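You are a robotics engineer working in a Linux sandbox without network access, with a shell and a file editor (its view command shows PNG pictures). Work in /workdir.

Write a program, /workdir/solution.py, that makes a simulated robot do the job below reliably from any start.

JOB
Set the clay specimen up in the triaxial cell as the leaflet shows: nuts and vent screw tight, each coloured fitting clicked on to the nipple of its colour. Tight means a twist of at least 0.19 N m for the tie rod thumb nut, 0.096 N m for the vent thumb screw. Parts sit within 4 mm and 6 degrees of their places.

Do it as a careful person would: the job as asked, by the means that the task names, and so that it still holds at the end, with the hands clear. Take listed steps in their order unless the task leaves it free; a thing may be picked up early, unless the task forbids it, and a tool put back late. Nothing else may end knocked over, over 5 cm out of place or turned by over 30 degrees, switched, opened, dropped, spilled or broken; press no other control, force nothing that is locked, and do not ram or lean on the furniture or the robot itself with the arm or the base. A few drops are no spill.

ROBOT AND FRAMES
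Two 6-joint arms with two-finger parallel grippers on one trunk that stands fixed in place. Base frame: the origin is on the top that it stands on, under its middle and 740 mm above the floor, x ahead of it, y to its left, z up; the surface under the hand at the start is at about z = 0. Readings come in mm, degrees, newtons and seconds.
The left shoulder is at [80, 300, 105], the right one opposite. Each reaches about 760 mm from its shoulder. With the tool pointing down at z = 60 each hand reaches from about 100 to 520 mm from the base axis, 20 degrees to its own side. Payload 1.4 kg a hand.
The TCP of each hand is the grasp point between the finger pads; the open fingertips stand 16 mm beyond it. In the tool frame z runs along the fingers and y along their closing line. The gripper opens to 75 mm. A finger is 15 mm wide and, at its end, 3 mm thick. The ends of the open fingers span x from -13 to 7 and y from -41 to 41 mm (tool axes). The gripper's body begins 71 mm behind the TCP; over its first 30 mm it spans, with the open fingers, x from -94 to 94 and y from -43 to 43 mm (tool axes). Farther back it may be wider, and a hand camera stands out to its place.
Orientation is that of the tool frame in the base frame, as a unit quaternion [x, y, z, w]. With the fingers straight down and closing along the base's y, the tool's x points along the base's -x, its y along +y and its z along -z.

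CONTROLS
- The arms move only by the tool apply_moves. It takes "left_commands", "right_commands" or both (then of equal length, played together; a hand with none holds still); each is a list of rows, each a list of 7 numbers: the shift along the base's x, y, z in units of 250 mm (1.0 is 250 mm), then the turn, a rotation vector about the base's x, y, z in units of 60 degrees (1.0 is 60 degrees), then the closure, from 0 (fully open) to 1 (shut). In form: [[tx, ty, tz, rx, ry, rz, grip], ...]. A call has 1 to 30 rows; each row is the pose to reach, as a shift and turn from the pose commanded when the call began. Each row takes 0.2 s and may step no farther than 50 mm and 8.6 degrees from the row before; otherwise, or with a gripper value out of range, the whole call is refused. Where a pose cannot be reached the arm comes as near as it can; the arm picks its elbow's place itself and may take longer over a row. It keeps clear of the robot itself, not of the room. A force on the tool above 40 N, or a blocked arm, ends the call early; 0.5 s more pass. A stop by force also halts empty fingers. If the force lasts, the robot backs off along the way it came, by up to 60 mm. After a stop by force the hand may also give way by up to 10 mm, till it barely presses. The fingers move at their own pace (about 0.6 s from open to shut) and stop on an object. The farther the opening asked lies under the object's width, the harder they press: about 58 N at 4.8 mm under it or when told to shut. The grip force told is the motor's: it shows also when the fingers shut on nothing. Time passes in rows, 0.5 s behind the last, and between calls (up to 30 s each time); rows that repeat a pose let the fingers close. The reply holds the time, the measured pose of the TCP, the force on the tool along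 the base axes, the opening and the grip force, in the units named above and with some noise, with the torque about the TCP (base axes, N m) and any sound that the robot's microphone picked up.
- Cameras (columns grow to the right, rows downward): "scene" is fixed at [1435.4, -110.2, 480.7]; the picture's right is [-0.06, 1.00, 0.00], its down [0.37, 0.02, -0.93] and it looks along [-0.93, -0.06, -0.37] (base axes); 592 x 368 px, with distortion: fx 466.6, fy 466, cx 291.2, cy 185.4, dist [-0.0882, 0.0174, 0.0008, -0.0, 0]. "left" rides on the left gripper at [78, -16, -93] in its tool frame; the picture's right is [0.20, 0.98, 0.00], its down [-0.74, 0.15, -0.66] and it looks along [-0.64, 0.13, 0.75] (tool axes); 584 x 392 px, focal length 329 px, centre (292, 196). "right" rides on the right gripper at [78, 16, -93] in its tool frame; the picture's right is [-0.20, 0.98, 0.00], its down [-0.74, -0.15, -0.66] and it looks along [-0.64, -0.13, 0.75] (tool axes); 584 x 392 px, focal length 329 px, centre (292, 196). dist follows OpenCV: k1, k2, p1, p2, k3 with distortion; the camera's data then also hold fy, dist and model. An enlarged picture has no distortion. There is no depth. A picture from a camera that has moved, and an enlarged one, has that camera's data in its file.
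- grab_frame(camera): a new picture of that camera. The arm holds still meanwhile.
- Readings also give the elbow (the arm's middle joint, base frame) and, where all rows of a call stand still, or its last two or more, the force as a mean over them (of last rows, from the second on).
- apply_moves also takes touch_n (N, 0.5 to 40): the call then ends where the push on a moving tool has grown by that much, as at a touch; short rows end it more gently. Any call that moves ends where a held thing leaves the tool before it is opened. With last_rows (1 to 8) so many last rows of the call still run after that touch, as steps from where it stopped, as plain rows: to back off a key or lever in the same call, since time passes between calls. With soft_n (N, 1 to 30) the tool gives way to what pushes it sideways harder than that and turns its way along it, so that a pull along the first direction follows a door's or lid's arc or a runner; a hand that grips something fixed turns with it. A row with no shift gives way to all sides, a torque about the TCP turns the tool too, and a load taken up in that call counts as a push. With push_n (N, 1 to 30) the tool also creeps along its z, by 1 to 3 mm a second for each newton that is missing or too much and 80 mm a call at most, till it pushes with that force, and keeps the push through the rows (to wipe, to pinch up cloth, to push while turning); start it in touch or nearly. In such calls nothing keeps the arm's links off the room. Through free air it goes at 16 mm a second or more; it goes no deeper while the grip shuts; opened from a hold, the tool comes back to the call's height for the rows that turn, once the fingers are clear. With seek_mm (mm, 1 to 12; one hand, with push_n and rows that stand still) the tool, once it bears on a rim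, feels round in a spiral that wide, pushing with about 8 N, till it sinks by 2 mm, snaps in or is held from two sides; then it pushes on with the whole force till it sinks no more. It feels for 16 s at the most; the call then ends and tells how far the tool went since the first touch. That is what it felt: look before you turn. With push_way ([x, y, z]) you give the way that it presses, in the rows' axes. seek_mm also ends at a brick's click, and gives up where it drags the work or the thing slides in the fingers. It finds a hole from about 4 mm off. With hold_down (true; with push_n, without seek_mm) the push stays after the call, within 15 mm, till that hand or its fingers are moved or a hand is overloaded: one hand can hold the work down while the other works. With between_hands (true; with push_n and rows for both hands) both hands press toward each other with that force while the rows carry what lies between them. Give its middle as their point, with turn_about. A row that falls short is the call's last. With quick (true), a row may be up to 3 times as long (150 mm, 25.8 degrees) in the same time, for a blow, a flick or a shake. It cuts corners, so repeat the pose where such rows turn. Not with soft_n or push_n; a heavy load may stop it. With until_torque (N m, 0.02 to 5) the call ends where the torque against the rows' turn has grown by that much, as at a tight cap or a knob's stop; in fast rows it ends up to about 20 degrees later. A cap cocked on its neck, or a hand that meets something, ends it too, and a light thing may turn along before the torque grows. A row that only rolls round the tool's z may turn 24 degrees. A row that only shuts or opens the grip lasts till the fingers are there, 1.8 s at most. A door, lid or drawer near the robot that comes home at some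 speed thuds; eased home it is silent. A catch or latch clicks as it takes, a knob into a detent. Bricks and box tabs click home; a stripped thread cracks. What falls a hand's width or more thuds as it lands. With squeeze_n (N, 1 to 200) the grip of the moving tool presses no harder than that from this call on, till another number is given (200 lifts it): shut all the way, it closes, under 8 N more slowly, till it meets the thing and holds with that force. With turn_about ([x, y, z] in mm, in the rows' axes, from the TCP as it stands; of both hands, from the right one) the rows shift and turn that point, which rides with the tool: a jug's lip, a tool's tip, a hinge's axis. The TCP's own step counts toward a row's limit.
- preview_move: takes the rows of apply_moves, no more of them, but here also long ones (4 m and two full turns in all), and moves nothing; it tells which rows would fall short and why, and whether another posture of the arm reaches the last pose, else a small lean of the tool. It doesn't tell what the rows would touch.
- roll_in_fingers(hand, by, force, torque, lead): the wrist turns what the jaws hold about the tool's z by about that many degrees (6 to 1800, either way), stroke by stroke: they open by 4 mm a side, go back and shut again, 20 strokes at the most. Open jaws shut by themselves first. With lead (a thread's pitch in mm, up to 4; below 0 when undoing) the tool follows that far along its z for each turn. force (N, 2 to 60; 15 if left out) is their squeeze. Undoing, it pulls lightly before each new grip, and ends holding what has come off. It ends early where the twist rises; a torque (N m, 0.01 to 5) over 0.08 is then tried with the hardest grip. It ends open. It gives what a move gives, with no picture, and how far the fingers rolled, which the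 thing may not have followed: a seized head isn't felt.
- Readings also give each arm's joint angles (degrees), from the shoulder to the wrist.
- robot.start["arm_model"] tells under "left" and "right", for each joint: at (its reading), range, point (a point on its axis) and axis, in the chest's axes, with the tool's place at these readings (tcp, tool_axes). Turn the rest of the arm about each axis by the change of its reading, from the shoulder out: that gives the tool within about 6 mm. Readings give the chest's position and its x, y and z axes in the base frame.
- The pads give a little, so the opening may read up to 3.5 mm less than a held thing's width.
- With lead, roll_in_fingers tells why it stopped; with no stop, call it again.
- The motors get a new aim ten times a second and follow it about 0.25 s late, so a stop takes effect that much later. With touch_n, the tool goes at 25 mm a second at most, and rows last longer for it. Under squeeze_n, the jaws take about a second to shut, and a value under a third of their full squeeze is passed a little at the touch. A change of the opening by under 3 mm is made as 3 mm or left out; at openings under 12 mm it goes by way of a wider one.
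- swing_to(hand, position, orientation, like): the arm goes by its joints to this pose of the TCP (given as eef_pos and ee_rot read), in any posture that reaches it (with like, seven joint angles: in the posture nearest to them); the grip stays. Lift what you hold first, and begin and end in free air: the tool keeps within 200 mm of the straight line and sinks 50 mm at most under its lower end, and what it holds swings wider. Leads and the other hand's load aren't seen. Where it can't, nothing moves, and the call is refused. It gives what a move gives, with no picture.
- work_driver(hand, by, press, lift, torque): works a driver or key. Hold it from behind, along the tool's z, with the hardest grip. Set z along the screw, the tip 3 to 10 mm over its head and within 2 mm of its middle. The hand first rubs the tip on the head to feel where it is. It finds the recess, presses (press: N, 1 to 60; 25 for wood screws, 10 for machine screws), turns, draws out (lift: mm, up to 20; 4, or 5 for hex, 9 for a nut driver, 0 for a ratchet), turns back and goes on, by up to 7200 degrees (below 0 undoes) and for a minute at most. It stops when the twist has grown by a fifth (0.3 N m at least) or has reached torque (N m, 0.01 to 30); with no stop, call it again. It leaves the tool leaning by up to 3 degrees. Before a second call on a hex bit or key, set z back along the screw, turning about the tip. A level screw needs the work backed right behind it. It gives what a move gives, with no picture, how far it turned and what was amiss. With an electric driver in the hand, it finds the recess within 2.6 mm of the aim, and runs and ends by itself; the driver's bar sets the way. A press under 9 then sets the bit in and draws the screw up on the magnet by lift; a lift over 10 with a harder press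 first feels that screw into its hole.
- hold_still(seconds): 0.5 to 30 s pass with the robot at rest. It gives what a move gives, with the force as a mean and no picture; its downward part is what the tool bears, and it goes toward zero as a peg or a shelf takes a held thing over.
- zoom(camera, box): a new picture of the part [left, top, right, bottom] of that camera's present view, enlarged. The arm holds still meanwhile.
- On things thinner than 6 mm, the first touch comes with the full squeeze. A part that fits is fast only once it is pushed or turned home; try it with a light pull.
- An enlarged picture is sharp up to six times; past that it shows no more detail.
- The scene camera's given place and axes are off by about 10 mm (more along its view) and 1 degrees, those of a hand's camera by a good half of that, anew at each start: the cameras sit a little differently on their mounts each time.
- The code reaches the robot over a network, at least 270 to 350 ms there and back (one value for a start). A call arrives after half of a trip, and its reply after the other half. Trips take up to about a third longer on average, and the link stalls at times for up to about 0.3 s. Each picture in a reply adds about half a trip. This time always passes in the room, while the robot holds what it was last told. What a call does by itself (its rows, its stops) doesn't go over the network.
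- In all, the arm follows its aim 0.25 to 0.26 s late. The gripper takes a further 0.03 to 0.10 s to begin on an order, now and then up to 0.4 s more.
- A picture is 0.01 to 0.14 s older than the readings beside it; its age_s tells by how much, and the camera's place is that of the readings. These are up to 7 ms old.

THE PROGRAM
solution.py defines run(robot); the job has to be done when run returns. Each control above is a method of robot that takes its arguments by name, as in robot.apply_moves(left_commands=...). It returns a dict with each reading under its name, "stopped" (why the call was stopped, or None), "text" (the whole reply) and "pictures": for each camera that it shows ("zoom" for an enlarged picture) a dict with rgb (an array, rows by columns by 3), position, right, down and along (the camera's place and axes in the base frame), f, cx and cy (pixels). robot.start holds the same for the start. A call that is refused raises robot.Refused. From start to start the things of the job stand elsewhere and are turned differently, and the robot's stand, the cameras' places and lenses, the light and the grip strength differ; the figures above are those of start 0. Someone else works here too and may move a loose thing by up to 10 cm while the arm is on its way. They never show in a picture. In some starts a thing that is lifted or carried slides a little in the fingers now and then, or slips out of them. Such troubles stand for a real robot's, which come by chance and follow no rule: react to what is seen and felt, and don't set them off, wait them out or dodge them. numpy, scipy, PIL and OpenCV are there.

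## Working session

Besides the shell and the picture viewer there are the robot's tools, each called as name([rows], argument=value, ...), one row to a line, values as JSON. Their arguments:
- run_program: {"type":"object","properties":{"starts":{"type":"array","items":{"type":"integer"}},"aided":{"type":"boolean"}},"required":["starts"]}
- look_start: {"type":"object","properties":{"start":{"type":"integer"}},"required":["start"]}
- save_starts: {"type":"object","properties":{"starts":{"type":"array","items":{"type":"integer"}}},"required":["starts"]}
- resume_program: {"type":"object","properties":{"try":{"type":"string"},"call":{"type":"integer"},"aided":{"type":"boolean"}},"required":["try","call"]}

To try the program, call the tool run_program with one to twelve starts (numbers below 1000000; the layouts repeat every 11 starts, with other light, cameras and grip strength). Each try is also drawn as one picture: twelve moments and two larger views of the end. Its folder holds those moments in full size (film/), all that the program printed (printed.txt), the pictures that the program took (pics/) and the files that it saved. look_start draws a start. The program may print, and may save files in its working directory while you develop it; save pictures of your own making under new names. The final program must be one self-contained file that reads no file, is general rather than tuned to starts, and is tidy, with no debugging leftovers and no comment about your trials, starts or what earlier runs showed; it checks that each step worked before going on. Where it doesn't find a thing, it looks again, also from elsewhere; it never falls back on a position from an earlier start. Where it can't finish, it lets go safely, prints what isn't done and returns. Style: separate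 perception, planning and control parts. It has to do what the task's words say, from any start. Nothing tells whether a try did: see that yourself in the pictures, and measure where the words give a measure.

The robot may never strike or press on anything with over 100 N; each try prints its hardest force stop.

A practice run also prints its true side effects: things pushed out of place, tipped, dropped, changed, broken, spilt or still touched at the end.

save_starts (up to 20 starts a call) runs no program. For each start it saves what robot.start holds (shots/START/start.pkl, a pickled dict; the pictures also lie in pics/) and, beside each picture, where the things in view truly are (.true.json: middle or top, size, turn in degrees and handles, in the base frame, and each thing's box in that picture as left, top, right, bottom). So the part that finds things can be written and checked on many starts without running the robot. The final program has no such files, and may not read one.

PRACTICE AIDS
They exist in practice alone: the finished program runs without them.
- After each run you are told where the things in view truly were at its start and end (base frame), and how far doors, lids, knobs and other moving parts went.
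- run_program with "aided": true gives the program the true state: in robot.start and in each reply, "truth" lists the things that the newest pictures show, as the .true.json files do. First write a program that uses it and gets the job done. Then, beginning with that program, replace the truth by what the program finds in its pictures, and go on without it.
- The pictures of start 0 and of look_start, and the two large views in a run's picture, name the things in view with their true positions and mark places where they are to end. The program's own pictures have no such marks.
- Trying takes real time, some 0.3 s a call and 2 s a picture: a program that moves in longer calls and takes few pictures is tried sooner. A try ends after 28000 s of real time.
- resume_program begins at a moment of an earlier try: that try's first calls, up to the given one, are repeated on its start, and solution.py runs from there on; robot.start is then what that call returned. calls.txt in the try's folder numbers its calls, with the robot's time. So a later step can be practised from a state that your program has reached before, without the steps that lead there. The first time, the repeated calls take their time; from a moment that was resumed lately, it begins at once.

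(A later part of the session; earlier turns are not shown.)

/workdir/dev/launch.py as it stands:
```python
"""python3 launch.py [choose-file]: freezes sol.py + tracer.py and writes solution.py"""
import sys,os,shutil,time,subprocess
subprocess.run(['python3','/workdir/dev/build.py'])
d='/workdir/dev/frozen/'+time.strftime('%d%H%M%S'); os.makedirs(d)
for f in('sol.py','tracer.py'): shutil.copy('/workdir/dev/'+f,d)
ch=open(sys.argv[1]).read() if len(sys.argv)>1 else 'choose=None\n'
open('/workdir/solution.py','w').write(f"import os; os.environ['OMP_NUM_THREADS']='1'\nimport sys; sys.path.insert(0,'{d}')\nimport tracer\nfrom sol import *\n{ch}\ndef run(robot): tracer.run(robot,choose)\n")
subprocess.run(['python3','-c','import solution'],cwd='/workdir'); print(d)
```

```bash
cd /workdir && cat dev/tracer.py dev/lg.sh dev/rp.py && python3 dev/launch.py
```

```text
"""dev only: logs a run to /workdir/logs/<run>/ ; mode by start number"""
import fcntl,os,sys,re,time,pickle,traceback,io
import sol
from sol import *
np.set_printoptions(precision=1,suppress=True,linewidth=250)
RUN=os.path.basename(os.getcwd()); START=int(RUN.split('start')[-1]) if 'start' in RUN else 0
D='/workdir/logs/'+RUN; LOG=None; J=None; R=None; N=0
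def log(*a):
    LOG.write(' '.join(map(str,a))+'\n'); LOG.flush()
class Proxy:
    def __init__(s,r): s.r,s.start,s.Refused,s.n,s.clock,s.pics,s.truth,s.last=r,r.start,r.Refused,0,0,[],None,None
    def __getattr__(s,name):
        f=getattr(s.r,name)
        def g(**k):
            try: rep=f(**k)
            except s.Refused as e: log('  REFUSED',name,e); raise
            s.n+=1; s.clock=rep.get('clock',s.clock)
            if rep.get('truth') and k.get('camera')=='scene': s.truth=rep['truth']
            if name in('zoom','grab_frame'): s.pics.append((s.n,{c:{a:b for a,b in p.items() if a!='rgb'} for c,p in rep['pictures'].items()}))
            else:
                s.last=rep
                odd=[l for l in rep.get('text','').splitlines() if not l.startswith(('left_','right_','chest','clock','stops so','truth','left joints','right joints')) and l.strip()]
                if odd or rep.get('stopped'): log(f'  call{s.n} t{s.clock:.0f}',(' | '.join(odd) or rep.get('stopped')).replace('; the commanded pose is now the measured one','')[:260])
            return rep
        return g
class Pk(pickle.Pickler):
    def persistent_id(s,o):
        if o is R: return('robot',)
        if isinstance(o,Shape): return SID.get(id(o))
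        if isinstance(o,np.ndarray) and o.ndim==3 and o.size>1e5: return('img',o.shape)
SID={id(v):(n,k) for n in('SHAPES','FINGERS','PALMS') for k,v in getattr(sol,n).items()}; SID.update({id(v):('LINKS',k) for k,v in enumerate(LINKS)})
def state(args):
    b=io.BytesIO(); Pk(b).dump((J,args)); return b.getvalue()
TN={'base':'cell base','disc':'disc','specimen':'specimen','pad':'pad','chamber':'chamber','head':'head','ram':'ram','nut':'nut','vent screw':'vent','red':'coupler','blue':'coupler','yellow':'sensor'}
def err(b):
    if not R.truth or b.name not in TN: return ''
    c=[np.array(t['centre'],float) for t in R.truth if TN[b.name] in t['name']]
    h=[t['size'][2] for t in R.truth if TN[b.name] in t['name']]
    if not c: return ''
    p=b.pose((0,-27.5*(b.name=='base'),0)); e=min((p+b.pose.axis*z/2-x for x,z in zip(c,h)),key=norm)
    return f'E{e}'
def six(a,b):
    return f'{b.pos-a.pos}{turn_of(b.rot@a.rot.T)/DEG}'
MER=[]
bf=Sight.best_fit
def best_fit(*a):
    m=bf(*a); MER.append(m); return m
Sight.best_fit=staticmethod(best_fit)
DEPTH=0
def seeing(name):
    f=getattr(Sight,name)
    def g(s,*a,**k):
        global N,DEPTH
        if DEPTH: return f(s,*a,**k)
        N+=1; st=state((name,a,k)); R.pics.clear(); MER.clear(); arm=a[0] if a else None
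        tgt=a[3] if name=='look' and len(a)>3 else a[1] if name=='search' else None
        before={x:x.pose for x in s.bodies}; h0=arm and arm.pose; g0=arm and arm.load and arm.held; t=time.process_time(); DEPTH+=1
        lock=open(f'/workdir/logs/lock{os.getpid()%3}','w')
        if name in('survey','search'): fcntl.flock(lock,fcntl.LOCK_EX)
        try: r=f(s,*a,**k)
        finally: lock.close(); DEPTH-=1; pickle.dump((st,list(R.pics)),open(f'{D}/{N}.pkl','wb'))
        o=f'  {name}#{N} c{R.n} {r if isinstance(r,(bool,np.bool_)) else ""} {np.round(MER,2).tolist()} {time.process_time()-t:.0f}s'
        if name in('look','place_hand'): o+=' hand'+six(h0,arm.pose)
        if arm and arm.load: o+=f' grasp{arm.pose.rot@(arm.held.pos-g0.pos)}{arm.pose.rot@turn_of(arm.held.rot@g0.rot.T)/DEG}'+(err(arm.load) if name=='look' else '')
        if tgt: o+=f' {tgt.name}{tgt.pose.pos-before[tgt].pos}{wrap(tgt.pose.yaw-before[tgt].yaw)/DEG:.0f}'+err(tgt)
        if name=='survey': o+=' doubtful '+str([b.name for b in r])+' '+' '.join(b.name+err(b) for b in s.bodies if b.parent is None and b.name in TN)
        log(o); return r
    setattr(Sight,name,g)
for n in('look','in_hand','place_hand','search','survey'): seeing(n)
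def after(cls,name,show):
    raw=cls.__dict__[name]; f=getattr(cls,name)
    def g(*a,**k):
        r=f(*a,**k); o=show(a,r)
        if o: log('  '+o)
        return r
    setattr(cls,name,staticmethod(g) if isinstance(raw,staticmethod) else g)
def gs(r): return 'NONE' if r[1] is None else f'{r[0]:.2f} az{r[1].azimuth:.0f} t{r[1].tilt}'
def force(arm): return np.array(R.last.get(arm.side+'_ft_force'))
TR=[]
def tr():
    o=' '.join(TR); TR.clear(); return o
def miss(arm):
    w=arm.model.chain(arm.wanted)[0]; return -arm.miss(w)
after(Arm,'steer',lambda a,r:TR.append('%.1f,%.1f,%.1f'%tuple(miss(a[0]))))
after(Arm,'settle',lambda a,r:f'settle {r:.1f} '+tr()[-60:])
after(Arm,'grip',lambda a,r:a[1]==0 and f'shut {a[0].opening:.1f} miss{miss(a[0])} F{R.last[a[0].side+"_gripper_force"]}')
after(Arm,'press',lambda a,r:f'press {a[2]} miss{miss(a[0])} F{force(a[0])} tilt{np.arccos(-a[0].pose.axis[2])/DEG:.0f}/{np.arccos(-a[1].axis[2])/DEG:.0f} '+tr())
after(Sight,'centre_on_trunk',lambda a,r:None)
after(Sight,'learn_arm',lambda a,r:f'learnt {r} elbow {a[1].model.elbow_limit:.0f}')
after(Skills,'close_on',lambda a,r:f'close_on {a[2].body.name} az{a[2].azimuth:.0f} t{a[2].tilt} {r}')
after(Skills,'insert',lambda a,r:'insert '+tr())
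after(Skills,'feel_for_hole',lambda a,r:f'FEEL {r} miss{miss(a[0])} after '+tr())
after(Skills,'descend',lambda a,r:'descend '+tr())
after(Skills,'stack',lambda a,r:'left '+tr())
after(Skills,'release',lambda a,r:f'released {r.name} at {r.pose.pos} off{r.pose.pos-a[1].pose.pos} t{R.clock:.0f}')
after(Skills,'travel',lambda a,r:f'at {a[1].side[0]}{a[1].pose.pos} miss{miss(a[1])} c{R.n} w{a[1].opening:.1f} '+tr())
after(Skills,'gauge',lambda a,r:f'z {a[2].pose.pos[2]:.2f}')
after(Skills,'swing',lambda a,r:None)
after(Planner,'slide',lambda a,r:'slide '+gs(r)+(f' {a[2].pose.pos[:2]},{a[2].pose.yaw/DEG:.0f}->{r[2].pos[:2]},{r[2].yaw/DEG:.0f}' if r[2] else ''))
after(Planner,'arc',lambda a,r:f'arc {r and tuple(map(int,r))}')
g0_=Arm.grip
def grip(s,o,*a,**k):
    if sys._getframe(1).f_code.co_name=='tighten' and o: log(f'  twist {s.torque[2]:.2f} miss{miss(s)} az{bearing(ahead(s.pose))/DEG:.0f}')
    return g0_(s,o,*a,**k)
Arm.grip=grip
def carry_out(s,step,*a):
    def f(*a):
        log(f'## {step.__name__}{a} try{s.failures} t{R.clock:.0f} c{R.n} real{time.time()-T0:.0f}')
        open(f'{D}/step{R.n}.pkl','wb').write(state(None))
        try: return step(*a)
        except Trouble as e: log('  !!!',e,'>'.join(f.name for f in traceback.extract_tb(e.__traceback__)[1:] if f.name!='g'),tr()); raise
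    return co(s,f,*a)
co=Job.carry_out; Job.carry_out=carry_out
ini=Job.__init__
def init(s,r):
    global J
    ini(s,r); J=s
Job.__init__=init
def run(robot,choose=None):
    global LOG,R,T0
    os.makedirs(D,exist_ok=True); LOG=open(D+'/log.txt','w'); R=Proxy(robot); T0=time.time()
    if choose:
        st=Job.steps; Job.steps=lambda s:choose(s,st(s),START)
    try: sol.run(R)
    except Exception: log(traceback.format_exc()); print('crash')
    log(f'## end t{R.clock:.0f} c{R.n} real{time.time()-T0:.0f} cpu{time.process_time():.0f}')
#!/bin/bash
# lg.sh run start [from-regex] : filtered log
sed -E 's/(left|right) joints allow a turn about the tool.s z of: \[[^]]*\]( \| )?//g; s/; the commanded pose is now the measured one//g; s/(stopped in row [^|]*) (.*)\1/\1 \2/' /workdir/logs/$1_start$2/log.txt | grep -vE '^  call[0-9]+ t[0-9]+ *$' | sed -n "/${3:-^##}/,/${4:-XXXX}/p" | cut -c1-${W:-220}
"""offline replay of a logged look: job,res,views=replay(run,start,N)"""
import os; os.environ['OMP_NUM_THREADS']='1'
import sys,io; sys.path.insert(0,'/workdir/dev')
from tools import *
import sol
class Fake:
    class Refused(Exception): pass
    def __init__(s): s.q=[]
    def zoom(s,**k):
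        n,p=s.q.pop(0)
        import glob
        fs=sorted(glob.glob(s.d+'/pics/*.png'),key=lambda f:int(os.path.basename(f).split('_')[0]))[3:]
        calls=[int(l.split()[0]) for l in open(s.d+'/calls.txt') if l.split()[-1] in('zoom','grab_frame')]
        if len(fs)!=len(calls): print('count mismatch',len(fs),len(calls))
        return {'pictures':{c:dict(d,rgb=cv2.imread(fs[calls.index(n)])[:,:,::-1].copy()) for c,d in p.items()}}
    grab_frame=zoom
def unp(b,R):
    class U(pickle.Unpickler):
        def persistent_load(s,i):
            if i[0]=='robot': return R
            if i[0]=='img': return np.zeros(i[1],np.uint8)
            return getattr(sol,i[0])[i[1]]
    return U(io.BytesIO(b)).load()
def load(run,start,N):
    R=Fake(); R.d=f'/workdir/runs/{run:03d}_start{start}'
    st,pics=pickle.load(open(f'/workdir/logs/{run:03d}_start{start}/{N}.pkl','rb')); R.q=list(pics)
    J,(name,a,k)=unp(st,R); return J,name,a,k
def step(run,start,c):
    return unp(open(f'/workdir/logs/{run:03d}_start{start}/step{c}.pkl','rb').read(),Fake())[0]
LAST={}
_bf=Sight.best_fit
def bf(sights,free,*a):
    m=_bf(sights,free,*a); LAST.update(sights=sights,merit=m,free=free); return m
Sight.best_fit=staticmethod(bf)
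def six(a,b): return f'{np.round(b.pos-a.pos,1)}{np.round(turn_of(b.rot@a.rot.T)/DEG,1)}'
def replay(run,start,N,show=True):
    J,name,a,k=load(run,start,N); arm=a[0]; h=arm.pose; g=arm.load and arm.held
    r=getattr(J.sight,name)(*a,**k)
    o=f'{start}#{N} {name} {LAST.get("merit",0):.2f} hand{six(h,arm.pose)}'
    if g: o+=f' grasp{np.round(arm.pose.rot@(arm.held.pos-g.pos),1)}{np.round(arm.pose.rot@turn_of(arm.held.rot@g.rot.T)/DEG,1)} net{np.round(turn_of(arm.held.rot@aim(0,0).T@aim(0,0))/DEG*0+arm.load.pose.lean,1)}'
    print(o)
    return J,[draw(v,b,J.sight.bodies) for v,b in LAST['sights']] if show else None
/workdir/dev/frozen/29124529
```

run_program(starts=[330,331,332,333,334,335,336,337,338,339,340], aided=true)

```text
start 330: the program ran to its end; ended at 2223 s after 1287 calls; force stops 0; side effects: none; picture: runs/063_start330/film.png
truly, at the start (base frame, mm): triaxial cell base middle [466.0, -96.0, 99.0], turned 136.0 degrees; porous disc middle [789.0, -250.0, 20.0], turned 145.0 degrees; porous disc middle [732.0, -209.0, 20.0], turned 145.0 degrees; triaxial specimen middle [587.0, -209.0, 38.0], turned 117.0 degrees; loading pad middle [675.0, -169.0, 24.0], turned 145.0 degrees; cell chamber middle [508.0, -280.0, 71.0], turned 135.0 degrees; cell head middle [676.0, -386.0, 18.0], turned 129.0 degrees; loading ram middle [81.0, 65.0, 53.0], turned 146.0 degrees; tie rod thumb nut middle [232.0, -38.0, 16.0], turned 146.0 degrees; tie rod thumb nut middle [182.0, -4.0, 16.0], turned 146.0 degrees; tie rod thumb nut middle [133.0, 30.0, 16.0], turned 146.0 degrees; vent thumb screw middle [121.0, 123.0, 35.0], turned 146.0 degrees; cell line coupler middle [354.0, 198.0, 17.0], turned 131.0 degrees; back line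 coupler middle [445.0, 121.0, 17.0], turned 154.0 degrees; pore pressure sensor middle [304.0, 159.0, 25.0], turned 124.0 degrees; leaflet middle [481.0, -502.0, 133.0], turned 136.0 degrees
truly, at the end (base frame, mm): triaxial cell base middle [466.0, -96.0, 99.0], turned 136.0 degrees; porous disc middle [449.0, -116.0, 126.0], turned 136.0 degrees; porous disc middle [448.0, -116.0, 42.0], turned 136.0 degrees; triaxial specimen middle [448.0, -116.0, 84.0], turned 86.0 degrees; loading pad middle [449.0, -115.0, 138.0], turned 126.0 degrees; cell chamber middle [447.0, -117.0, 93.0], turned 132.0 degrees; cell head middle [447.0, -116.0, 181.0], turned 136.0 degrees; tie rod washer middle [503.0, -130.0, 178.0], turned 116.0 degrees; tie rod washer middle [407.0, -158.0, 178.0], turned 97.0 degrees; tie rod washer middle [431.0, -61.0, 178.0], turned 104.0 degrees; loading ram middle [81.0, 65.0, 53.0], turned 146.0 degrees; tie rod thumb nut middle [504.0, -130.0, 188.0], turned 110.0 degrees; tie rod thumb nut middle [407.0, -158.0, 188.0], turned 100.0 degrees; tie rod thumb nut middle [431.0, -61.0, 188.0], turned 26.0 degrees; vent thumb screw middle [470.0, -92.0, 197.0], turned -58.0 degrees; cell line coupler middle [555.0, -78.0, 44.0], turned 135.0 degrees
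Stopped: there is no free way for the right arm. Not done: tightening the vent screw, the ram

start 331: the program ran to its end; ended at 830 s after 578 calls; force stops 0; side effects: none; picture: runs/063_start331/film.png
truly, at the start (base frame, mm): triaxial cell base middle [415.0, -95.0, 99.0], turned 145.0 degrees; porous disc middle [787.0, -209.0, 20.0], turned 143.0 degrees; porous disc middle [731.0, -167.0, 20.0], turned 143.0 degrees; triaxial specimen middle [572.0, -151.0, 38.0], turned 125.0 degrees; loading pad middle [674.0, -125.0, 24.0], turned 143.0 degrees; cell chamber middle [501.0, -281.0, 71.0], turned 145.0 degrees; cell head middle [666.0, -387.0, 18.0], turned 167.0 degrees; loading ram middle [110.0, 66.0, 53.0], turned 153.0 degrees; tie rod thumb nut middle [272.0, -17.0, 16.0], turned 153.0 degrees; tie rod thumb nut middle [219.0, 10.0, 16.0], turned 153.0 degrees; tie rod thumb nut middle [165.0, 38.0, 16.0], turned 153.0 degrees; vent thumb screw middle [142.0, 128.0, 35.0], turned 153.0 degrees; cell line coupler middle [318.0, 226.0, 17.0], turned 124.0 degrees; back line coupler middle [432.0, 111.0, 17.0], turned 152.0 degrees; pore pressure sensor middle [330.0, 132.0, 25.0], turned 168.0 degrees; leaflet middle [441.0, -508.0, 133.0], turned 126.0 degrees
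truly, at the end (base frame, mm): triaxial cell base middle [415.0, -95.0, 99.0], turned 145.0 degrees; porous disc middle [216.0, 205.0, 4.0], turned -180.0 degrees; porous disc middle [401.0, -117.0, 42.0], turned 132.0 degrees; triaxial specimen middle [402.0, -117.0, 84.0], turned 100.0 degrees; loading pad middle [321.0, -130.0, 30.0], turned 131.0 degrees; cell chamber middle [332.0, 171.0, 71.0], turned -158.0 degrees; cell head middle [666.0, -387.0, 18.0], turned 167.0 degrees; tie rod washer middle [304.0, 45.0, 19.0], turned 153.0 degrees; tie rod washer middle [251.0, 73.0, 19.0], turned 153.0 degrees; loading ram middle [110.0, 66.0, 53.0], turned 153.0 degrees; tie rod thumb nut middle [272.0, -17.0, 16.0], turned 153.0 degrees; tie rod thumb nut middle [219.0, 10.0, 16.0], turned 153.0 degrees; tie rod thumb nut middle [165.0, 38.0, 16.0], turned 153.0 degrees; vent thumb screw middle [142.0, 128.0, 35.0], turned 153.0 degrees; cell line coupler middle [500.0, -64.0, 44.0], turned 88.0 degrees; back line coupler middle [458.0, -34.0, 44.0], turned 133.0 degrees
Stopped: the disc does not go down on its seat. Not done: the upper disc, the loading pad, putting the disc rest back, the chamber, the head, washer 1, washer 2, washer 3, starting nut 1, running nut 1 down, starting nut 2, running nut 2 down, starting nut 3, running nut 3 down, tightening nut 3, tightening nut 2, tightening nut 1, tightening nut 3, starting the vent screw, tightening the vent screw, the ram

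start 332: the program ran to its end; ended at 2329 s after 1360 calls; force stops 0; side effects: none; picture: runs/063_start332/film.png
truly, at the start (base frame, mm): triaxial cell base middle [426.0, -92.0, 99.0], turned 124.0 degrees; porous disc middle [779.0, -273.0, 20.0], turned 120.0 degrees; porous disc middle [744.0, -212.0, 20.0], turned 120.0 degrees; triaxial specimen middle [645.0, -62.0, 38.0], turned 151.0 degrees; loading pad middle [708.0, -152.0, 24.0], turned 120.0 degrees; cell chamber middle [547.0, -238.0, 71.0], turned 146.0 degrees; cell head middle [644.0, -351.0, 18.0], turned 137.0 degrees; loading ram middle [128.0, 158.0, 53.0], turned 122.0 degrees; tie rod thumb nut middle [225.0, 4.0, 16.0], turned 122.0 degrees; tie rod thumb nut middle [193.0, 54.0, 16.0], turned 122.0 degrees; tie rod thumb nut middle [161.0, 105.0, 16.0], turned 122.0 degrees; vent thumb screw middle [187.0, 195.0, 35.0], turned 122.0 degrees; cell line coupler middle [343.0, 177.0, 17.0], turned 109.0 degrees; back line coupler middle [444.0, 130.0, 17.0], turned 118.0 degrees; pore pressure sensor middle [444.0, 197.0, 25.0], turned 135.0 degrees; leaflet middle [446.0, -515.0, 133.0], turned 129.0 degrees
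truly, at the end (base frame, mm): triaxial cell base middle [426.0, -92.0, 99.0], turned 124.0 degrees; porous disc middle [404.0, -108.0, 126.0], turned 99.0 degrees; porous disc middle [402.0, -108.0, 42.0], turned 100.0 degrees; triaxial specimen middle [404.0, -107.0, 84.0], turned 118.0 degrees; loading pad middle [404.0, -108.0, 138.0], turned 106.0 degrees; cell chamber middle [403.0, -108.0, 93.0], turned -168.0 degrees; cell head middle [402.0, -108.0, 182.0], turned 124.0 degrees; tie rod washer middle [355.0, -140.0, 179.0], turned 92.0 degrees; tie rod washer middle [455.0, -133.0, 179.0], turned 91.0 degrees; tie rod washer middle [400.0, -49.0, 178.0], turned 92.0 degrees; loading ram middle [402.0, -107.0, 191.0], turned 73.0 degrees; tie rod thumb nut middle [355.0, -140.0, 188.0], turned 124.0 degrees; tie rod thumb nut middle [455.0, -133.0, 188.0], turned 140.0 degrees; tie rod thumb nut middle [399.0, -50.0, 188.0], turned 7.0 degrees; vent thumb screw middle [430.0, -89.0, 192.0], turned 44.0 degrees; cell line coupler middle [517.0, -95.0, 44.0], turned 97.0 degrees

start 333: the program ran to its end; ended at 196 s after 122 calls; force stops 0; side effects: none; picture: runs/063_start333/film.png
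truly, at the start (base frame, mm): triaxial cell base middle [413.0, -122.0, 99.0], turned 147.0 degrees; porous disc middle [773.0, -315.0, 20.0], turned 117.0 degrees; porous disc middle [741.0, -253.0, 20.0], turned 117.0 degrees; triaxial specimen middle [631.0, -25.0, 38.0], turned 157.0 degrees; loading pad middle [710.0, -190.0, 24.0], turned 117.0 degrees; cell chamber middle [556.0, -274.0, 71.0], turned 143.0 degrees; cell head middle [644.0, -413.0, 18.0], turned 136.0 degrees; loading ram middle [117.0, 111.0, 53.0], turned 145.0 degrees; tie rod thumb nut middle [265.0, 5.0, 16.0], turned 145.0 degrees; tie rod thumb nut middle [216.0, 40.0, 16.0], turned 145.0 degrees; tie rod thumb nut middle [167.0, 75.0, 16.0], turned 145.0 degrees; vent thumb screw middle [158.0, 168.0, 35.0], turned 145.0 degrees; cell line coupler middle [350.0, 212.0, 17.0], turned 169.0 degrees; back line coupler middle [455.0, 73.0, 17.0], turned 161.0 degrees; pore pressure sensor middle [423.0, 163.0, 25.0], turned 158.0 degrees; leaflet middle [402.0, -530.0, 133.0], turned 142.0 degrees
truly, at the end (base frame, mm): triaxial cell base middle [413.0, -122.0, 99.0], turned 147.0 degrees; porous disc middle [773.0, -315.0, 20.0], turned 117.0 degrees; porous disc middle [741.0, -253.0, 20.0], turned 117.0 degrees; triaxial specimen middle [631.0, -25.0, 38.0], turned 157.0 degrees; loading pad middle [710.0, -190.0, 24.0], turned 117.0 degrees; cell chamber middle [556.0, -274.0, 71.0], turned 143.0 degrees; cell head middle [644.0, -413.0, 18.0], turned 136.0 degrees; loading ram middle [117.0, 111.0, 53.0], turned 145.0 degrees; tie rod thumb nut middle [265.0, 5.0, 16.0], turned 145.0 degrees; tie rod thumb nut middle [216.0, 40.0, 16.0], turned 145.0 degrees; tie rod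 thumb nut middle [167.0, 75.0, 16.0], turned 145.0 degrees; vent thumb screw middle [158.0, 168.0, 35.0], turned 145.0 degrees; cell line coupler middle [498.0, -88.0, 44.0], turned 145.0 degrees; back line coupler middle [511.0, 98.0, 17.0], turned -122.0 degrees; pore pressure sensor middle [423.0, 163.0, 25.0], turned 158.0 degrees; leaflet middle [402.0, -530.0, 133.0], turned 142.0 degrees
Stopped: the blue cannot go to its seat as it is held. Not done: the blue fitting, the yellow fitting, setting the chamber aside, setting the specimen aside, setting the loading pad aside, the lower disc, the specimen, the upper disc, the loading pad, putting the disc rest back, the chamber, the head, washer 1, washer 2, washer 3, starting nut 1, running nut 1 down, starting nut 2, running nut 2 down, starting nut 3, running nut 3 down, tightening nut 3, tightening nut 2, tightening nut 1, tightening nut 3, starting the vent screw, tightening the vent screw, the ram

start 334: the program ran to its end; ended at 2301 s after 1359 calls; force stops 0; side effects: none; picture: runs/063_start334/film.png
truly, at the start (base frame, mm): triaxial cell base middle [431.0, -95.0, 99.0], turned 152.0 degrees; porous disc middle [746.0, -243.0, 20.0], turned 140.0 degrees; porous disc middle [692.0, -198.0, 20.0], turned 140.0 degrees; triaxial specimen middle [602.0, -16.0, 38.0], turned 128.0 degrees; loading pad middle [639.0, -153.0, 24.0], turned 140.0 degrees; cell chamber middle [578.0, -234.0, 71.0], turned 144.0 degrees; cell head middle [640.0, -374.0, 18.0], turned 136.0 degrees; tie rod washer middle [296.0, 60.0, 19.0], turned 162.0 degrees; tie rod washer middle [239.0, 78.0, 19.0], turned 162.0 degrees; loading ram middle [101.0, 49.0, 53.0], turned 162.0 degrees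; tie rod thumb nut middle [274.0, -7.0, 16.0], turned 162.0 degrees; tie rod thumb nut middle [217.0, 11.0, 16.0], turned 162.0 degrees; tie rod thumb nut middle [160.0, 30.0, 16.0], turned 162.0 degrees; vent thumb screw middle [123.0, 116.0, 35.0], turned 162.0 degrees; cell line coupler middle [336.0, 165.0, 17.0], turned 133.0 degrees; back line coupler middle [461.0, 92.0, 17.0], turned 145.0 degrees
truly, at the end (base frame, mm): triaxial cell base middle [431.0, -95.0, 99.0], turned 152.0 degrees; porous disc middle [420.0, -120.0, 126.0], turned 135.0 degrees; porous disc middle [420.0, -120.0, 42.0], turned 125.0 degrees; triaxial specimen middle [419.0, -120.0, 84.0], turned 64.0 degrees; loading pad middle [420.0, -120.0, 138.0], turned 128.0 degrees; cell chamber middle [418.0, -120.0, 93.0], turned 161.0 degrees; cell head middle [417.0, -120.0, 182.0], turned 152.0 degrees; tie rod washer middle [475.0, -118.0, 179.0], turned 133.0 degrees; tie rod washer middle [387.0, -71.0, 178.0], turned 128.0 degrees; loading ram middle [417.0, -120.0, 191.0], turned 109.0 degrees; tie rod thumb nut middle [390.0, -171.0, 188.0], turned 130.0 degrees; tie rod thumb nut middle [476.0, -118.0, 188.0], turned -174.0 degrees; tie rod thumb nut middle [387.0, -70.0, 188.0], turned 40.0 degrees; vent thumb screw middle [433.0, -91.0, 192.0], turned 131.0 degrees; cell line coupler middle [512.0, -55.0, 44.0], turned 121.0 degrees; back line coupler middle [466.0, -30.0, 44.0], turned 137.0 degrees

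start 335: the program ran to its end; ended at 2211 s after 1328 calls; force stops 0; side effects: none; picture: runs/063_start335/film.png
truly, at the start (base frame, mm): triaxial cell base middle [421.0, -128.0, 99.0], turned 131.0 degrees; porous disc middle [762.0, -256.0, 20.0], turned 133.0 degrees; porous disc middle [714.0, -205.0, 20.0], turned 133.0 degrees; triaxial specimen middle [589.0, 15.0, 38.0], turned 127.0 degrees; loading pad middle [667.0, -154.0, 24.0], turned 133.0 degrees; cell chamber middle [569.0, -240.0, 71.0], turned 134.0 degrees; cell head middle [663.0, -366.0, 18.0], turned 135.0 degrees; tie rod washer middle [317.0, 29.0, 19.0], turned 144.0 degrees; tie rod washer middle [268.0, 65.0, 19.0], turned 144.0 degrees; loading ram middle [128.0, 81.0, 53.0], turned 144.0 degrees; tie rod thumb nut middle [275.0, -27.0, 16.0], turned 144.0 degrees; tie rod thumb nut middle [227.0, 8.0, 16.0], turned 144.0 degrees; tie rod thumb nut middle [178.0, 44.0, 16.0], turned 144.0 degrees; vent thumb screw middle [170.0, 137.0, 35.0], turned 144.0 degrees; cell line coupler middle [444.0, 171.0, 17.0], turned 120.0 degrees; back line coupler middle [428.0, 120.0, 17.0], turned 149.0 degrees
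truly, at the end (base frame, mm): triaxial cell base middle [421.0, -128.0, 99.0], turned 131.0 degrees; porous disc middle [401.0, -145.0, 126.0], turned 131.0 degrees; porous disc middle [400.0, -147.0, 42.0], turned 131.0 degrees; triaxial specimen middle [401.0, -145.0, 84.0], turned 95.0 degrees; loading pad middle [400.0, -146.0, 138.0], turned 95.0 degrees; cell chamber middle [399.0, -146.0, 93.0], turned 128.0 degrees; cell head middle [399.0, -146.0, 182.0], turned 131.0 degrees; tie rod washer middle [454.0, -165.0, 179.0], turned 107.0 degrees; tie rod washer middle [355.0, -184.0, 178.0], turned 115.0 degrees; tie rod washer middle [388.0, -89.0, 178.0], turned 95.0 degrees; loading ram middle [399.0, -146.0, 191.0], turned 86.0 degrees; tie rod thumb nut middle [454.0, -165.0, 188.0], turned 168.0 degrees; tie rod thumb nut middle [356.0, -184.0, 188.0], turned 111.0 degrees; tie rod thumb nut middle [389.0, -89.0, 188.0], turned 32.0 degrees; vent thumb screw middle [424.0, -124.0, 192.0], turned 113.0 degrees; cell line coupler middle [511.0, -119.0, 44.0], turned 97.0 degrees

start 336: the program ran to its end; ended at 2123 s after 1344 calls; force stops 0; side effects: none; picture: runs/063_start336/film.png
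truly, at the start (base frame, mm): triaxial cell base middle [417.0, -126.0, 99.0], turned 128.0 degrees; porous disc middle [762.0, -222.0, 20.0], turned 134.0 degrees; porous disc middle [713.0, -172.0, 20.0], turned 134.0 degrees; triaxial specimen middle [569.0, -25.0, 38.0], turned 160.0 degrees; loading pad middle [664.0, -122.0, 24.0], turned 134.0 degrees; cell chamber middle [469.0, -301.0, 71.0], turned 131.0 degrees; cell head middle [667.0, -357.0, 18.0], turned 128.0 degrees; tie rod washer middle [275.0, -2.0, 19.0], turned 143.0 degrees; tie rod washer middle [227.0, 34.0, 19.0], turned 143.0 degrees; loading ram middle [87.0, 52.0, 53.0], turned 143.0 degrees; tie rod thumb nut middle [233.0, -58.0, 16.0], turned 143.0 degrees; tie rod thumb nut middle [185.0, -22.0, 16.0], turned 143.0 degrees; tie rod thumb nut middle [137.0, 14.0, 16.0], turned 143.0 degrees; vent thumb screw middle [129.0, 108.0, 35.0], turned 143.0 degrees; cell line coupler middle [273.0, 183.0, 17.0], turned 134.0 degrees; back line coupler middle [400.0, 112.0, 17.0], turned 136.0 degrees
truly, at the end (base frame, mm): triaxial cell base middle [417.0, -126.0, 99.0], turned 128.0 degrees; porous disc middle [397.0, -143.0, 126.0], turned 105.0 degrees; porous disc middle [395.0, -143.0, 42.0], turned 100.0 degrees; triaxial specimen middle [397.0, -144.0, 84.0], turned 144.0 degrees; loading pad middle [397.0, -143.0, 138.0], turned 63.0 degrees; cell chamber middle [396.0, -143.0, 93.0], turned 134.0 degrees; cell head middle [395.0, -143.0, 181.0], turned 128.0 degrees; tie rod washer middle [350.0, -178.0, 178.0], turned 114.0 degrees; tie rod washer middle [387.0, -86.0, 178.0], turned 118.0 degrees; tie rod washer middle [449.0, -165.0, 178.0], turned 85.0 degrees; loading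 ram middle [395.0, -143.0, 191.0], turned 77.0 degrees; tie rod thumb nut middle [350.0, -178.0, 188.0], turned 108.0 degrees; tie rod thumb nut middle [449.0, -165.0, 188.0], turned 95.0 degrees; tie rod thumb nut middle [388.0, -85.0, 188.0], turned 34.0 degrees; vent thumb screw middle [421.0, -123.0, 192.0], turned 36.0 degrees; cell line coupler middle [508.0, -122.0, 44.0], turned 151.0 degrees

start 337: the program ran to its end; ended at 2036 s after 1213 calls; force stops 0; side effects: none; picture: runs/063_start337/film.png
truly, at the start (base frame, mm): triaxial cell base middle [396.0, -94.0, 99.0], turned 130.0 degrees; porous disc middle [800.0, -287.0, 20.0], turned 144.0 degrees; porous disc middle [743.0, -246.0, 20.0], turned 144.0 degrees; triaxial specimen middle [616.0, -8.0, 38.0], turned 105.0 degrees; loading pad middle [687.0, -205.0, 24.0], turned 144.0 degrees; cell chamber middle [530.0, -196.0, 71.0], turned 130.0 degrees; cell head middle [659.0, -379.0, 18.0], turned 158.0 degrees; loading ram middle [116.0, 144.0, 53.0], turned 143.0 degrees; tie rod thumb nut middle [261.0, 35.0, 16.0], turned 143.0 degrees; tie rod thumb nut middle [213.0, 71.0, 16.0], turned 143.0 degrees; tie rod thumb nut middle [165.0, 107.0, 16.0], turned 143.0 degrees; vent thumb screw middle [158.0, 200.0, 35.0], turned 143.0 degrees; cell line coupler middle [378.0, 212.0, 17.0], turned 168.0 degrees; back line coupler middle [458.0, 135.0, 17.0], turned 129.0 degrees; pore pressure sensor middle [414.0, 156.0, 25.0], turned 102.0 degrees; leaflet middle [440.0, -541.0, 133.0], turned 137.0 degrees
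truly, at the end (base frame, mm): triaxial cell base middle [396.0, -94.0, 99.0], turned 130.0 degrees; porous disc middle [376.0, -112.0, 126.0], turned 129.0 degrees; porous disc middle [375.0, -112.0, 42.0], turned 129.0 degrees; triaxial specimen middle [375.0, -112.0, 84.0], turned 80.0 degrees; loading pad middle [375.0, -111.0, 138.0], turned 148.0 degrees; cell chamber middle [374.0, -112.0, 93.0], turned 103.0 degrees; cell head middle [374.0, -112.0, 182.0], turned 130.0 degrees; tie rod washer middle [365.0, -55.0, 178.0], turned 118.0 degrees; tie rod washer middle [429.0, -132.0, 179.0], turned 91.0 degrees; tie rod washer middle [330.0, -148.0, 178.0], turned 97.0 degrees; loading ram middle [115.0, 144.0, 53.0], turned 143.0 degrees; tie rod thumb nut middle [429.0, -132.0, 188.0], turned 159.0 degrees; tie rod thumb nut middle [330.0, -149.0, 188.0], turned 103.0 degrees; tie rod thumb nut middle [365.0, -55.0, 188.0], turned 45.0 degrees; vent thumb screw middle [400.0, -91.0, 197.0], turned -61.0 degrees; cell line coupler middle [487.0, -87.0, 44.0], turned 145.0 degrees
Stopped: there is no free way for the right arm. Not done: tightening the vent screw, the ram

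start 338: the program ran to its end; ended at 2484 s after 1485 calls; force stops 0; side effects: none; picture: runs/063_start338/film.png
truly, at the start (base frame, mm): triaxial cell base middle [474.0, -62.0, 99.0], turned 146.0 degrees; porous disc middle [753.0, -283.0, 20.0], turned 108.0 degrees; porous disc middle [732.0, -216.0, 20.0], turned 108.0 degrees; triaxial specimen middle [621.0, -118.0, 38.0], turned 127.0 degrees; loading pad middle [710.0, -150.0, 24.0], turned 108.0 degrees; cell chamber middle [551.0, -231.0, 71.0], turned 127.0 degrees; cell head middle [614.0, -384.0, 18.0], turned 127.0 degrees; tie rod washer middle [277.0, 39.0, 19.0], turned 121.0 degrees; tie rod washer middle [246.0, 90.0, 19.0], turned 121.0 degrees; tie rod washer middle [215.0, 142.0, 19.0], turned 121.0 degrees; loading ram middle [124.0, 159.0, 53.0], turned 121.0 degrees; tie rod thumb nut middle [217.0, 3.0, 16.0], turned 121.0 degrees; tie rod thumb nut middle [186.0, 54.0, 16.0], turned 121.0 degrees; tie rod thumb nut middle [155.0, 106.0, 16.0], turned 121.0 degrees; vent thumb screw middle [184.0, 195.0, 35.0], turned 121.0 degrees; cell line coupler middle [431.0, 169.0, 17.0], turned 155.0 degrees
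truly, at the end (base frame, mm): triaxial cell base middle [474.0, -62.0, 99.0], turned 146.0 degrees; porous disc middle [461.0, -87.0, 126.0], turned 92.0 degrees; porous disc middle [460.0, -85.0, 42.0], turned 86.0 degrees; triaxial specimen middle [459.0, -85.0, 84.0], turned 85.0 degrees; loading pad middle [461.0, -86.0, 138.0], turned 120.0 degrees; cell chamber middle [458.0, -86.0, 93.0], turned 138.0 degrees; cell head middle [458.0, -85.0, 181.0], turned 147.0 degrees; tie rod washer middle [516.0, -89.0, 178.0], turned 104.0 degrees; tie rod washer middle [433.0, -33.0, 178.0], turned 102.0 degrees; tie rod washer middle [426.0, -134.0, 178.0], turned 83.0 degrees; loading ram middle [458.0, -85.0, 191.0], turned 67.0 degrees; tie rod thumb nut middle [426.0, -134.0, 188.0], turned 75.0 degrees; tie rod thumb nut middle [433.0, -33.0, 188.0], turned 58.0 degrees; tie rod thumb nut middle [516.0, -89.0, 188.0], turned 57.0 degrees; vent thumb screw middle [477.0, -58.0, 192.0], turned 55.0 degrees; cell line coupler middle [558.0, -29.0, 44.0], turned 150.0 degrees

start 339: the program ran to its end; ended at 2238 s after 1278 calls; force stops 0; side effects: none; picture: runs/063_start339/film.png
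truly, at the start (base frame, mm): triaxial cell base middle [413.0, -98.0, 99.0], turned 143.0 degrees; porous disc middle [802.0, -278.0, 20.0], turned 129.0 degrees; porous disc middle [758.0, -223.0, 20.0], turned 129.0 degrees; triaxial specimen middle [641.0, -69.0, 38.0], turned 147.0 degrees; loading pad middle [714.0, -169.0, 24.0], turned 129.0 degrees; cell chamber middle [509.0, -277.0, 71.0], turned 97.0 degrees; cell head middle [656.0, -381.0, 18.0], turned 139.0 degrees; loading ram middle [142.0, 152.0, 53.0], turned 116.0 degrees; tie rod thumb nut middle [224.0, -11.0, 16.0], turned 116.0 degrees; tie rod thumb nut middle [197.0, 43.0, 16.0], turned 116.0 degrees; tie rod thumb nut middle [170.0, 97.0, 16.0], turned 116.0 degrees; vent thumb screw middle [205.0, 183.0, 35.0], turned 116.0 degrees; cell line coupler middle [342.0, 178.0, 17.0], turned 156.0 degrees; back line coupler middle [411.0, 121.0, 17.0], turned 103.0 degrees; pore pressure sensor middle [455.0, 162.0, 25.0], turned 102.0 degrees; leaflet middle [485.0, -531.0, 133.0], turned 137.0 degrees
truly, at the end (base frame, mm): triaxial cell base middle [413.0, -98.0, 99.0], turned 143.0 degrees; porous disc middle [399.0, -122.0, 126.0], turned 141.0 degrees; porous disc middle [398.0, -121.0, 42.0], turned 140.0 degrees; triaxial specimen middle [397.0, -121.0, 84.0], turned 95.0 degrees; loading pad middle [398.0, -122.0, 138.0], turned 135.0 degrees; cell chamber middle [397.0, -120.0, 93.0], turned 108.0 degrees; cell head middle [396.0, -121.0, 181.0], turned 143.0 degrees; tie rod washer middle [362.0, -167.0, 178.0], turned 94.0 degrees; tie rod washer middle [373.0, -67.0, 178.0], turned 93.0 degrees; tie rod washer middle [454.0, -128.0, 178.0], turned 74.0 degrees; loading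 ram middle [142.0, 152.0, 53.0], turned 116.0 degrees; tie rod thumb nut middle [362.0, -167.0, 188.0], turned 71.0 degrees; tie rod thumb nut middle [455.0, -127.0, 188.0], turned 69.0 degrees; tie rod thumb nut middle [374.0, -67.0, 188.0], turned 44.0 degrees; vent thumb screw middle [416.0, -94.0, 197.0], turned -66.0 degrees; cell line coupler middle [499.0, -70.0, 44.0], turned 144.0 degrees
Stopped: there is no free way for the right arm. Not done: tightening the vent screw, the ram

start 340: the program ran to its end; ended at 736 s after 556 calls; force stops 0; side effects: none; picture: runs/063_start340/film.png
truly, at the start (base frame, mm): triaxial cell base middle [409.0, -94.0, 99.0], turned 145.0 degrees; porous disc middle [815.0, -264.0, 20.0], turned 128.0 degrees; porous disc middle [772.0, -209.0, 20.0], turned 128.0 degrees; triaxial specimen middle [648.0, -73.0, 38.0], turned 166.0 degrees; loading pad middle [729.0, -154.0, 24.0], turned 128.0 degrees; cell chamber middle [545.0, -268.0, 71.0], turned 119.0 degrees; cell head middle [668.0, -375.0, 18.0], turned 141.0 degrees; loading ram middle [123.0, 129.0, 53.0], turned 121.0 degrees; tie rod thumb nut middle [217.0, -26.0, 16.0], turned 121.0 degrees; tie rod thumb nut middle [186.0, 25.0, 16.0], turned 121.0 degrees; tie rod thumb nut middle [155.0, 76.0, 16.0], turned 121.0 degrees; vent thumb screw middle [183.0, 166.0, 35.0], turned 121.0 degrees; cell line coupler middle [400.0, 222.0, 17.0], turned 120.0 degrees; back line coupler middle [493.0, 89.0, 17.0], turned 119.0 degrees; pore pressure sensor middle [453.0, 174.0, 25.0], turned 161.0 degrees; leaflet middle [466.0, -519.0, 133.0], turned 124.0 degrees
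truly, at the end (base frame, mm): triaxial cell base middle [409.0, -94.0, 99.0], turned 145.0 degrees; porous disc middle [815.0, -264.0, 20.0], turned 128.0 degrees; porous disc middle [772.0, -209.0, 20.0], turned 128.0 degrees; triaxial specimen middle [648.0, -73.0, 38.0], turned 166.0 degrees; loading pad middle [729.0, -154.0, 24.0], turned 128.0 degrees; cell chamber middle [483.0, -293.0, 71.0], turned -88.0 degrees; cell head middle [668.0, -375.0, 18.0], turned 141.0 degrees; tie rod washer middle [277.0, 10.0, 19.0], turned 121.0 degrees; tie rod washer middle [246.0, 61.0, 19.0], turned 121.0 degrees; loading ram middle [123.0, 129.0, 53.0], turned 121.0 degrees; tie rod thumb nut middle [217.0, -26.0, 16.0], turned 121.0 degrees; tie rod thumb nut middle [186.0, 25.0, 16.0], turned 121.0 degrees; tie rod thumb nut middle [155.0, 76.0, 16.0], turned 121.0 degrees; vent thumb screw middle [183.0, 166.0, 35.0], turned 121.0 degrees; cell line coupler middle [494.0, -64.0, 44.0], turned 89.0 degrees; back line coupler middle [452.0, -34.0, 44.0], turned 103.0 degrees
Stopped: the chamber could not be gripped. Not done: setting the chamber aside, setting the specimen aside, setting the loading pad aside, the lower disc, the specimen, the upper disc, the loading pad, putting the disc rest back, the chamber, the head, washer 1, washer 2, washer 3, starting nut 1, running nut 1 down, starting nut 2, running nut 2 down, starting nut 3, running nut 3 down, tightening nut 3, tightening nut 2, tightening nut 1, tightening nut 3, starting the vent screw, tightening the vent screw, the ram
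```

```bash
cd /workdir && for s in 330 331 332 333 334 335 336 337 338 339 340; do echo "== $s"; grep -E '!!!|## end|REFUSED|stopped' logs/063_start$s/log.txt | sed -E 's/(left|right) joints allow a turn about the tool.s z of: \[[^]]*\]( \| )?//g' | cut -c1-200 | head -30; done
```

```text
== 330
  call94 t164 stopped in row 8 (left hand): the arm was blocked
  call1146 t1895 stopped in row 6 (right hand): the torque grew by the amount asked
  call1172 t1953 stopped in row 7 (right hand): the torque grew by the amount asked
  call1203 t2021 stopped in row 13 (right hand): the torque grew by the amount asked
  call1218 t2046 stopped in row 2 (right hand): the torque grew by the amount asked
  call1281 t2142 stopped in row 5 (right hand): the held thing left the tool
  !!! stopped in row 5 (right hand): the held thing left the tool; the commanded pose is now the measured one tighten_vent>run_down>play 
  !!! there is no free way for the right arm tighten_vent>run_down>straddle>go>travel 
  !!! there is no free way for the right arm tighten_vent>run_down>straddle>go>travel 
  !!! there is no free way for the right arm tighten_vent>run_down>straddle>go>travel 
## end t2223 c1287 real2765 cpu228
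== 331
  !!! the disc does not go down on its seat pile_disc>pile>install>put_on_pile>stack>lower>bear_down 
  !!! the disc does not go down on its seat pile_disc>pile>install>put_on_pile>stack>lower>bear_down 
  !!! the disc does not go down on its seat pile_disc>pile>install>put_on_pile>stack>lower>bear_down 
  !!! the disc does not go down on its seat pile_disc>pile>install>put_on_pile>stack>lower>bear_down 
## end t830 c578 real902 cpu67
== 332
  call1108 t1773 stopped in row 10 (right hand): the torque grew by the amount asked
  call1142 t1857 stopped in row 7 (right hand): the torque grew by the amount asked
  call1172 t1933 stopped in row 18 (right hand): the torque grew by the amount asked
  call1186 t1956 stopped in row 2 (right hand): the torque grew by the amount asked
  call1248 t2049 stopped in row 7 (right hand): the held thing left the tool
  !!! stopped in row 7 (right hand): the held thing left the tool; the commanded pose is now the measured one tighten_vent>run_down>play 
  !!! there is no free way for the right arm tighten_vent>run_down>straddle>go>travel 
  call1302 t2242 stopped in row 9 (right hand): the torque grew by the amount asked
## end t2329 c1360 real3061 cpu188
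== 333
  !!! the blue cannot go to its seat as it is held connect>way_to>azimuth 
  !!! the blue cannot go to its seat as it is held connect>way_to>azimuth 
  !!! the blue cannot go to its seat as it is held connect>way_to>azimuth 
  !!! the blue cannot go to its seat as it is held connect>way_to>azimuth 
## end t196 c122 real223 cpu28
== 334
  !!! a pose was out of reach pile>install>put_on_pile>bring>fetch>close_on>go>travel>follow>play 
  call1097 t1808 stopped in row 15 (right hand): the torque grew by the amount asked
  call1123 t1856 stopped in row 5 (right hand): the torque grew by the amount asked
  call1145 t1909 stopped in row 16 (right hand): the torque grew by the amount asked
  call1159 t1932 stopped in row 2 (right hand): the torque grew by the amount asked
  call1297 t2211 stopped in row 7 (right hand): the torque grew by the amount asked
## end t2301 c1359 real3041 cpu180
== 335
  call1078 t1735 stopped in row 3 (right hand): the torque grew by the amount asked
  call1101 t1784 stopped in row 7 (right hand): the torque grew by the amount asked
  call1123 t1834 stopped in row 13 (right hand): the torque grew by the amount asked
  call1138 t1855 stopped in row 3 (right hand): the torque grew by the amount asked
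  call1226 t1994 stopped in row 5 (right hand): the held thing left the tool
  !!! stopped in row 5 (right hand): the held thing left the tool; the commanded pose is now the measured one tighten_vent>run_down>play 
  call1271 t2131 stopped in row 9 (right hand): the torque grew by the amount asked
## end t2211 c1328 real2928 cpu157
== 336
  call1096 t1679 stopped in row 5 (right hand): the torque grew by the amount asked
  call1118 t1721 stopped in row 4 (right hand): the torque grew by the amount asked
  call1140 t1763 stopped in row 5 (right hand): the torque grew by the amount asked
  call1154 t1783 stopped in row 3 (right hand): the torque grew by the amount asked
  call1285 t2040 stopped in row 3 (right hand): the torque grew by the amount asked
## end t2123 c1344 real2686 cpu160
== 337
  call1088 t1750 stopped in row 9 (right hand): the torque grew by the amount asked
  call1106 t1784 stopped in row 6 (right hand): the torque grew by the amount asked
  call1132 t1836 stopped in row 5 (right hand): the torque grew by the amount asked
  call1146 t1858 stopped in row 2 (right hand): the torque grew by the amount asked
  call1207 t1952 stopped in row 5 (right hand): the held thing left the tool
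  !!! stopped in row 5 (right hand): the held thing left the tool; the commanded pose is now the measured one tighten_vent>run_down>play 
  !!! there is no free way for the right arm tighten_vent>run_down>straddle>go>travel 
  !!! there is no free way for the right arm tighten_vent>run_down>straddle>go>travel 
  !!! there is no free way for the right arm tighten_vent>run_down>straddle>go>travel 
## end t2036 c1213 real2584 cpu225
== 338
  call188 t307 stopped in row 7 (left hand): the arm was blocked
  call191 t313 heard: snap | stopped in row 6 (left hand): the arm was blocked
  call1204 t1963 stopped in row 3 (right hand): the torque grew by the amount asked
  call1222 t1996 stopped in row 3 (right hand): the torque grew by the amount asked
  call1240 t2030 stopped in row 9 (right hand): the torque grew by the amount asked
  call1254 t2051 stopped in row 3 (right hand): the torque grew by the amount asked
  !!! the vent screw is caught on its way down start_vent>install>put_screw>start_on>insert>check_free -1.2,-0.3,-10.3 -1.1,-0.3,-8.7 -1.1,-0.3,-8.1 -0.7,-0.2,-8.6 -0.5,-0.6,-7.3 -0.6,-0.7,-6.1 -0.8,-
  call1360 t2224 stopped in row 5 (right hand): the held thing left the tool
  !!! stopped in row 5 (right hand): the held thing left the tool; the commanded pose is now the measured one tighten_vent>run_down>play 
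  call1425 t2396 stopped in row 3 (right hand): the torque grew by the amount asked
## end t2484 c1485 real3098 cpu167
== 339
  call1102 t1853 stopped in row 3 (right hand): the torque grew by the amount asked
  call1132 t1914 stopped in row 8 (right hand): the torque grew by the amount asked
  call1150 t1951 stopped in row 4 (right hand): the torque grew by the amount asked
  call1164 t1972 stopped in row 3 (right hand): the torque grew by the amount asked
  !!! the vent screw is caught on its way down start_vent>install>put_screw>start_on>insert>check_free -1.7,-1.0,-10.9 -1.7,-0.9,-9.0 -1.6,-0.9,-8.9 -1.6,-0.9,-9.2 -1.6,-1.1,-7.9 -1.7,-1.1,-6.8 -1.7,-
  call1272 t2155 stopped in row 5 (right hand): the held thing left the tool
  !!! stopped in row 5 (right hand): the held thing left the tool; the commanded pose is now the measured one tighten_vent>run_down>play 
  !!! there is no free way for the right arm tighten_vent>run_down>straddle>go>travel 
  !!! there is no free way for the right arm tighten_vent>run_down>straddle>go>travel 
  !!! there is no free way for the right arm tighten_vent>run_down>straddle>go>travel 
## end t2238 c1278 real2770 cpu234
== 340
  !!! the chamber could not be gripped park>fetch 
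  !!! the chamber could not be gripped park>fetch 
  !!! the chamber could not be gripped park>fetch 
  !!! the chamber could not be gripped park>fetch 
## end t736 c556 real682 cpu81
```

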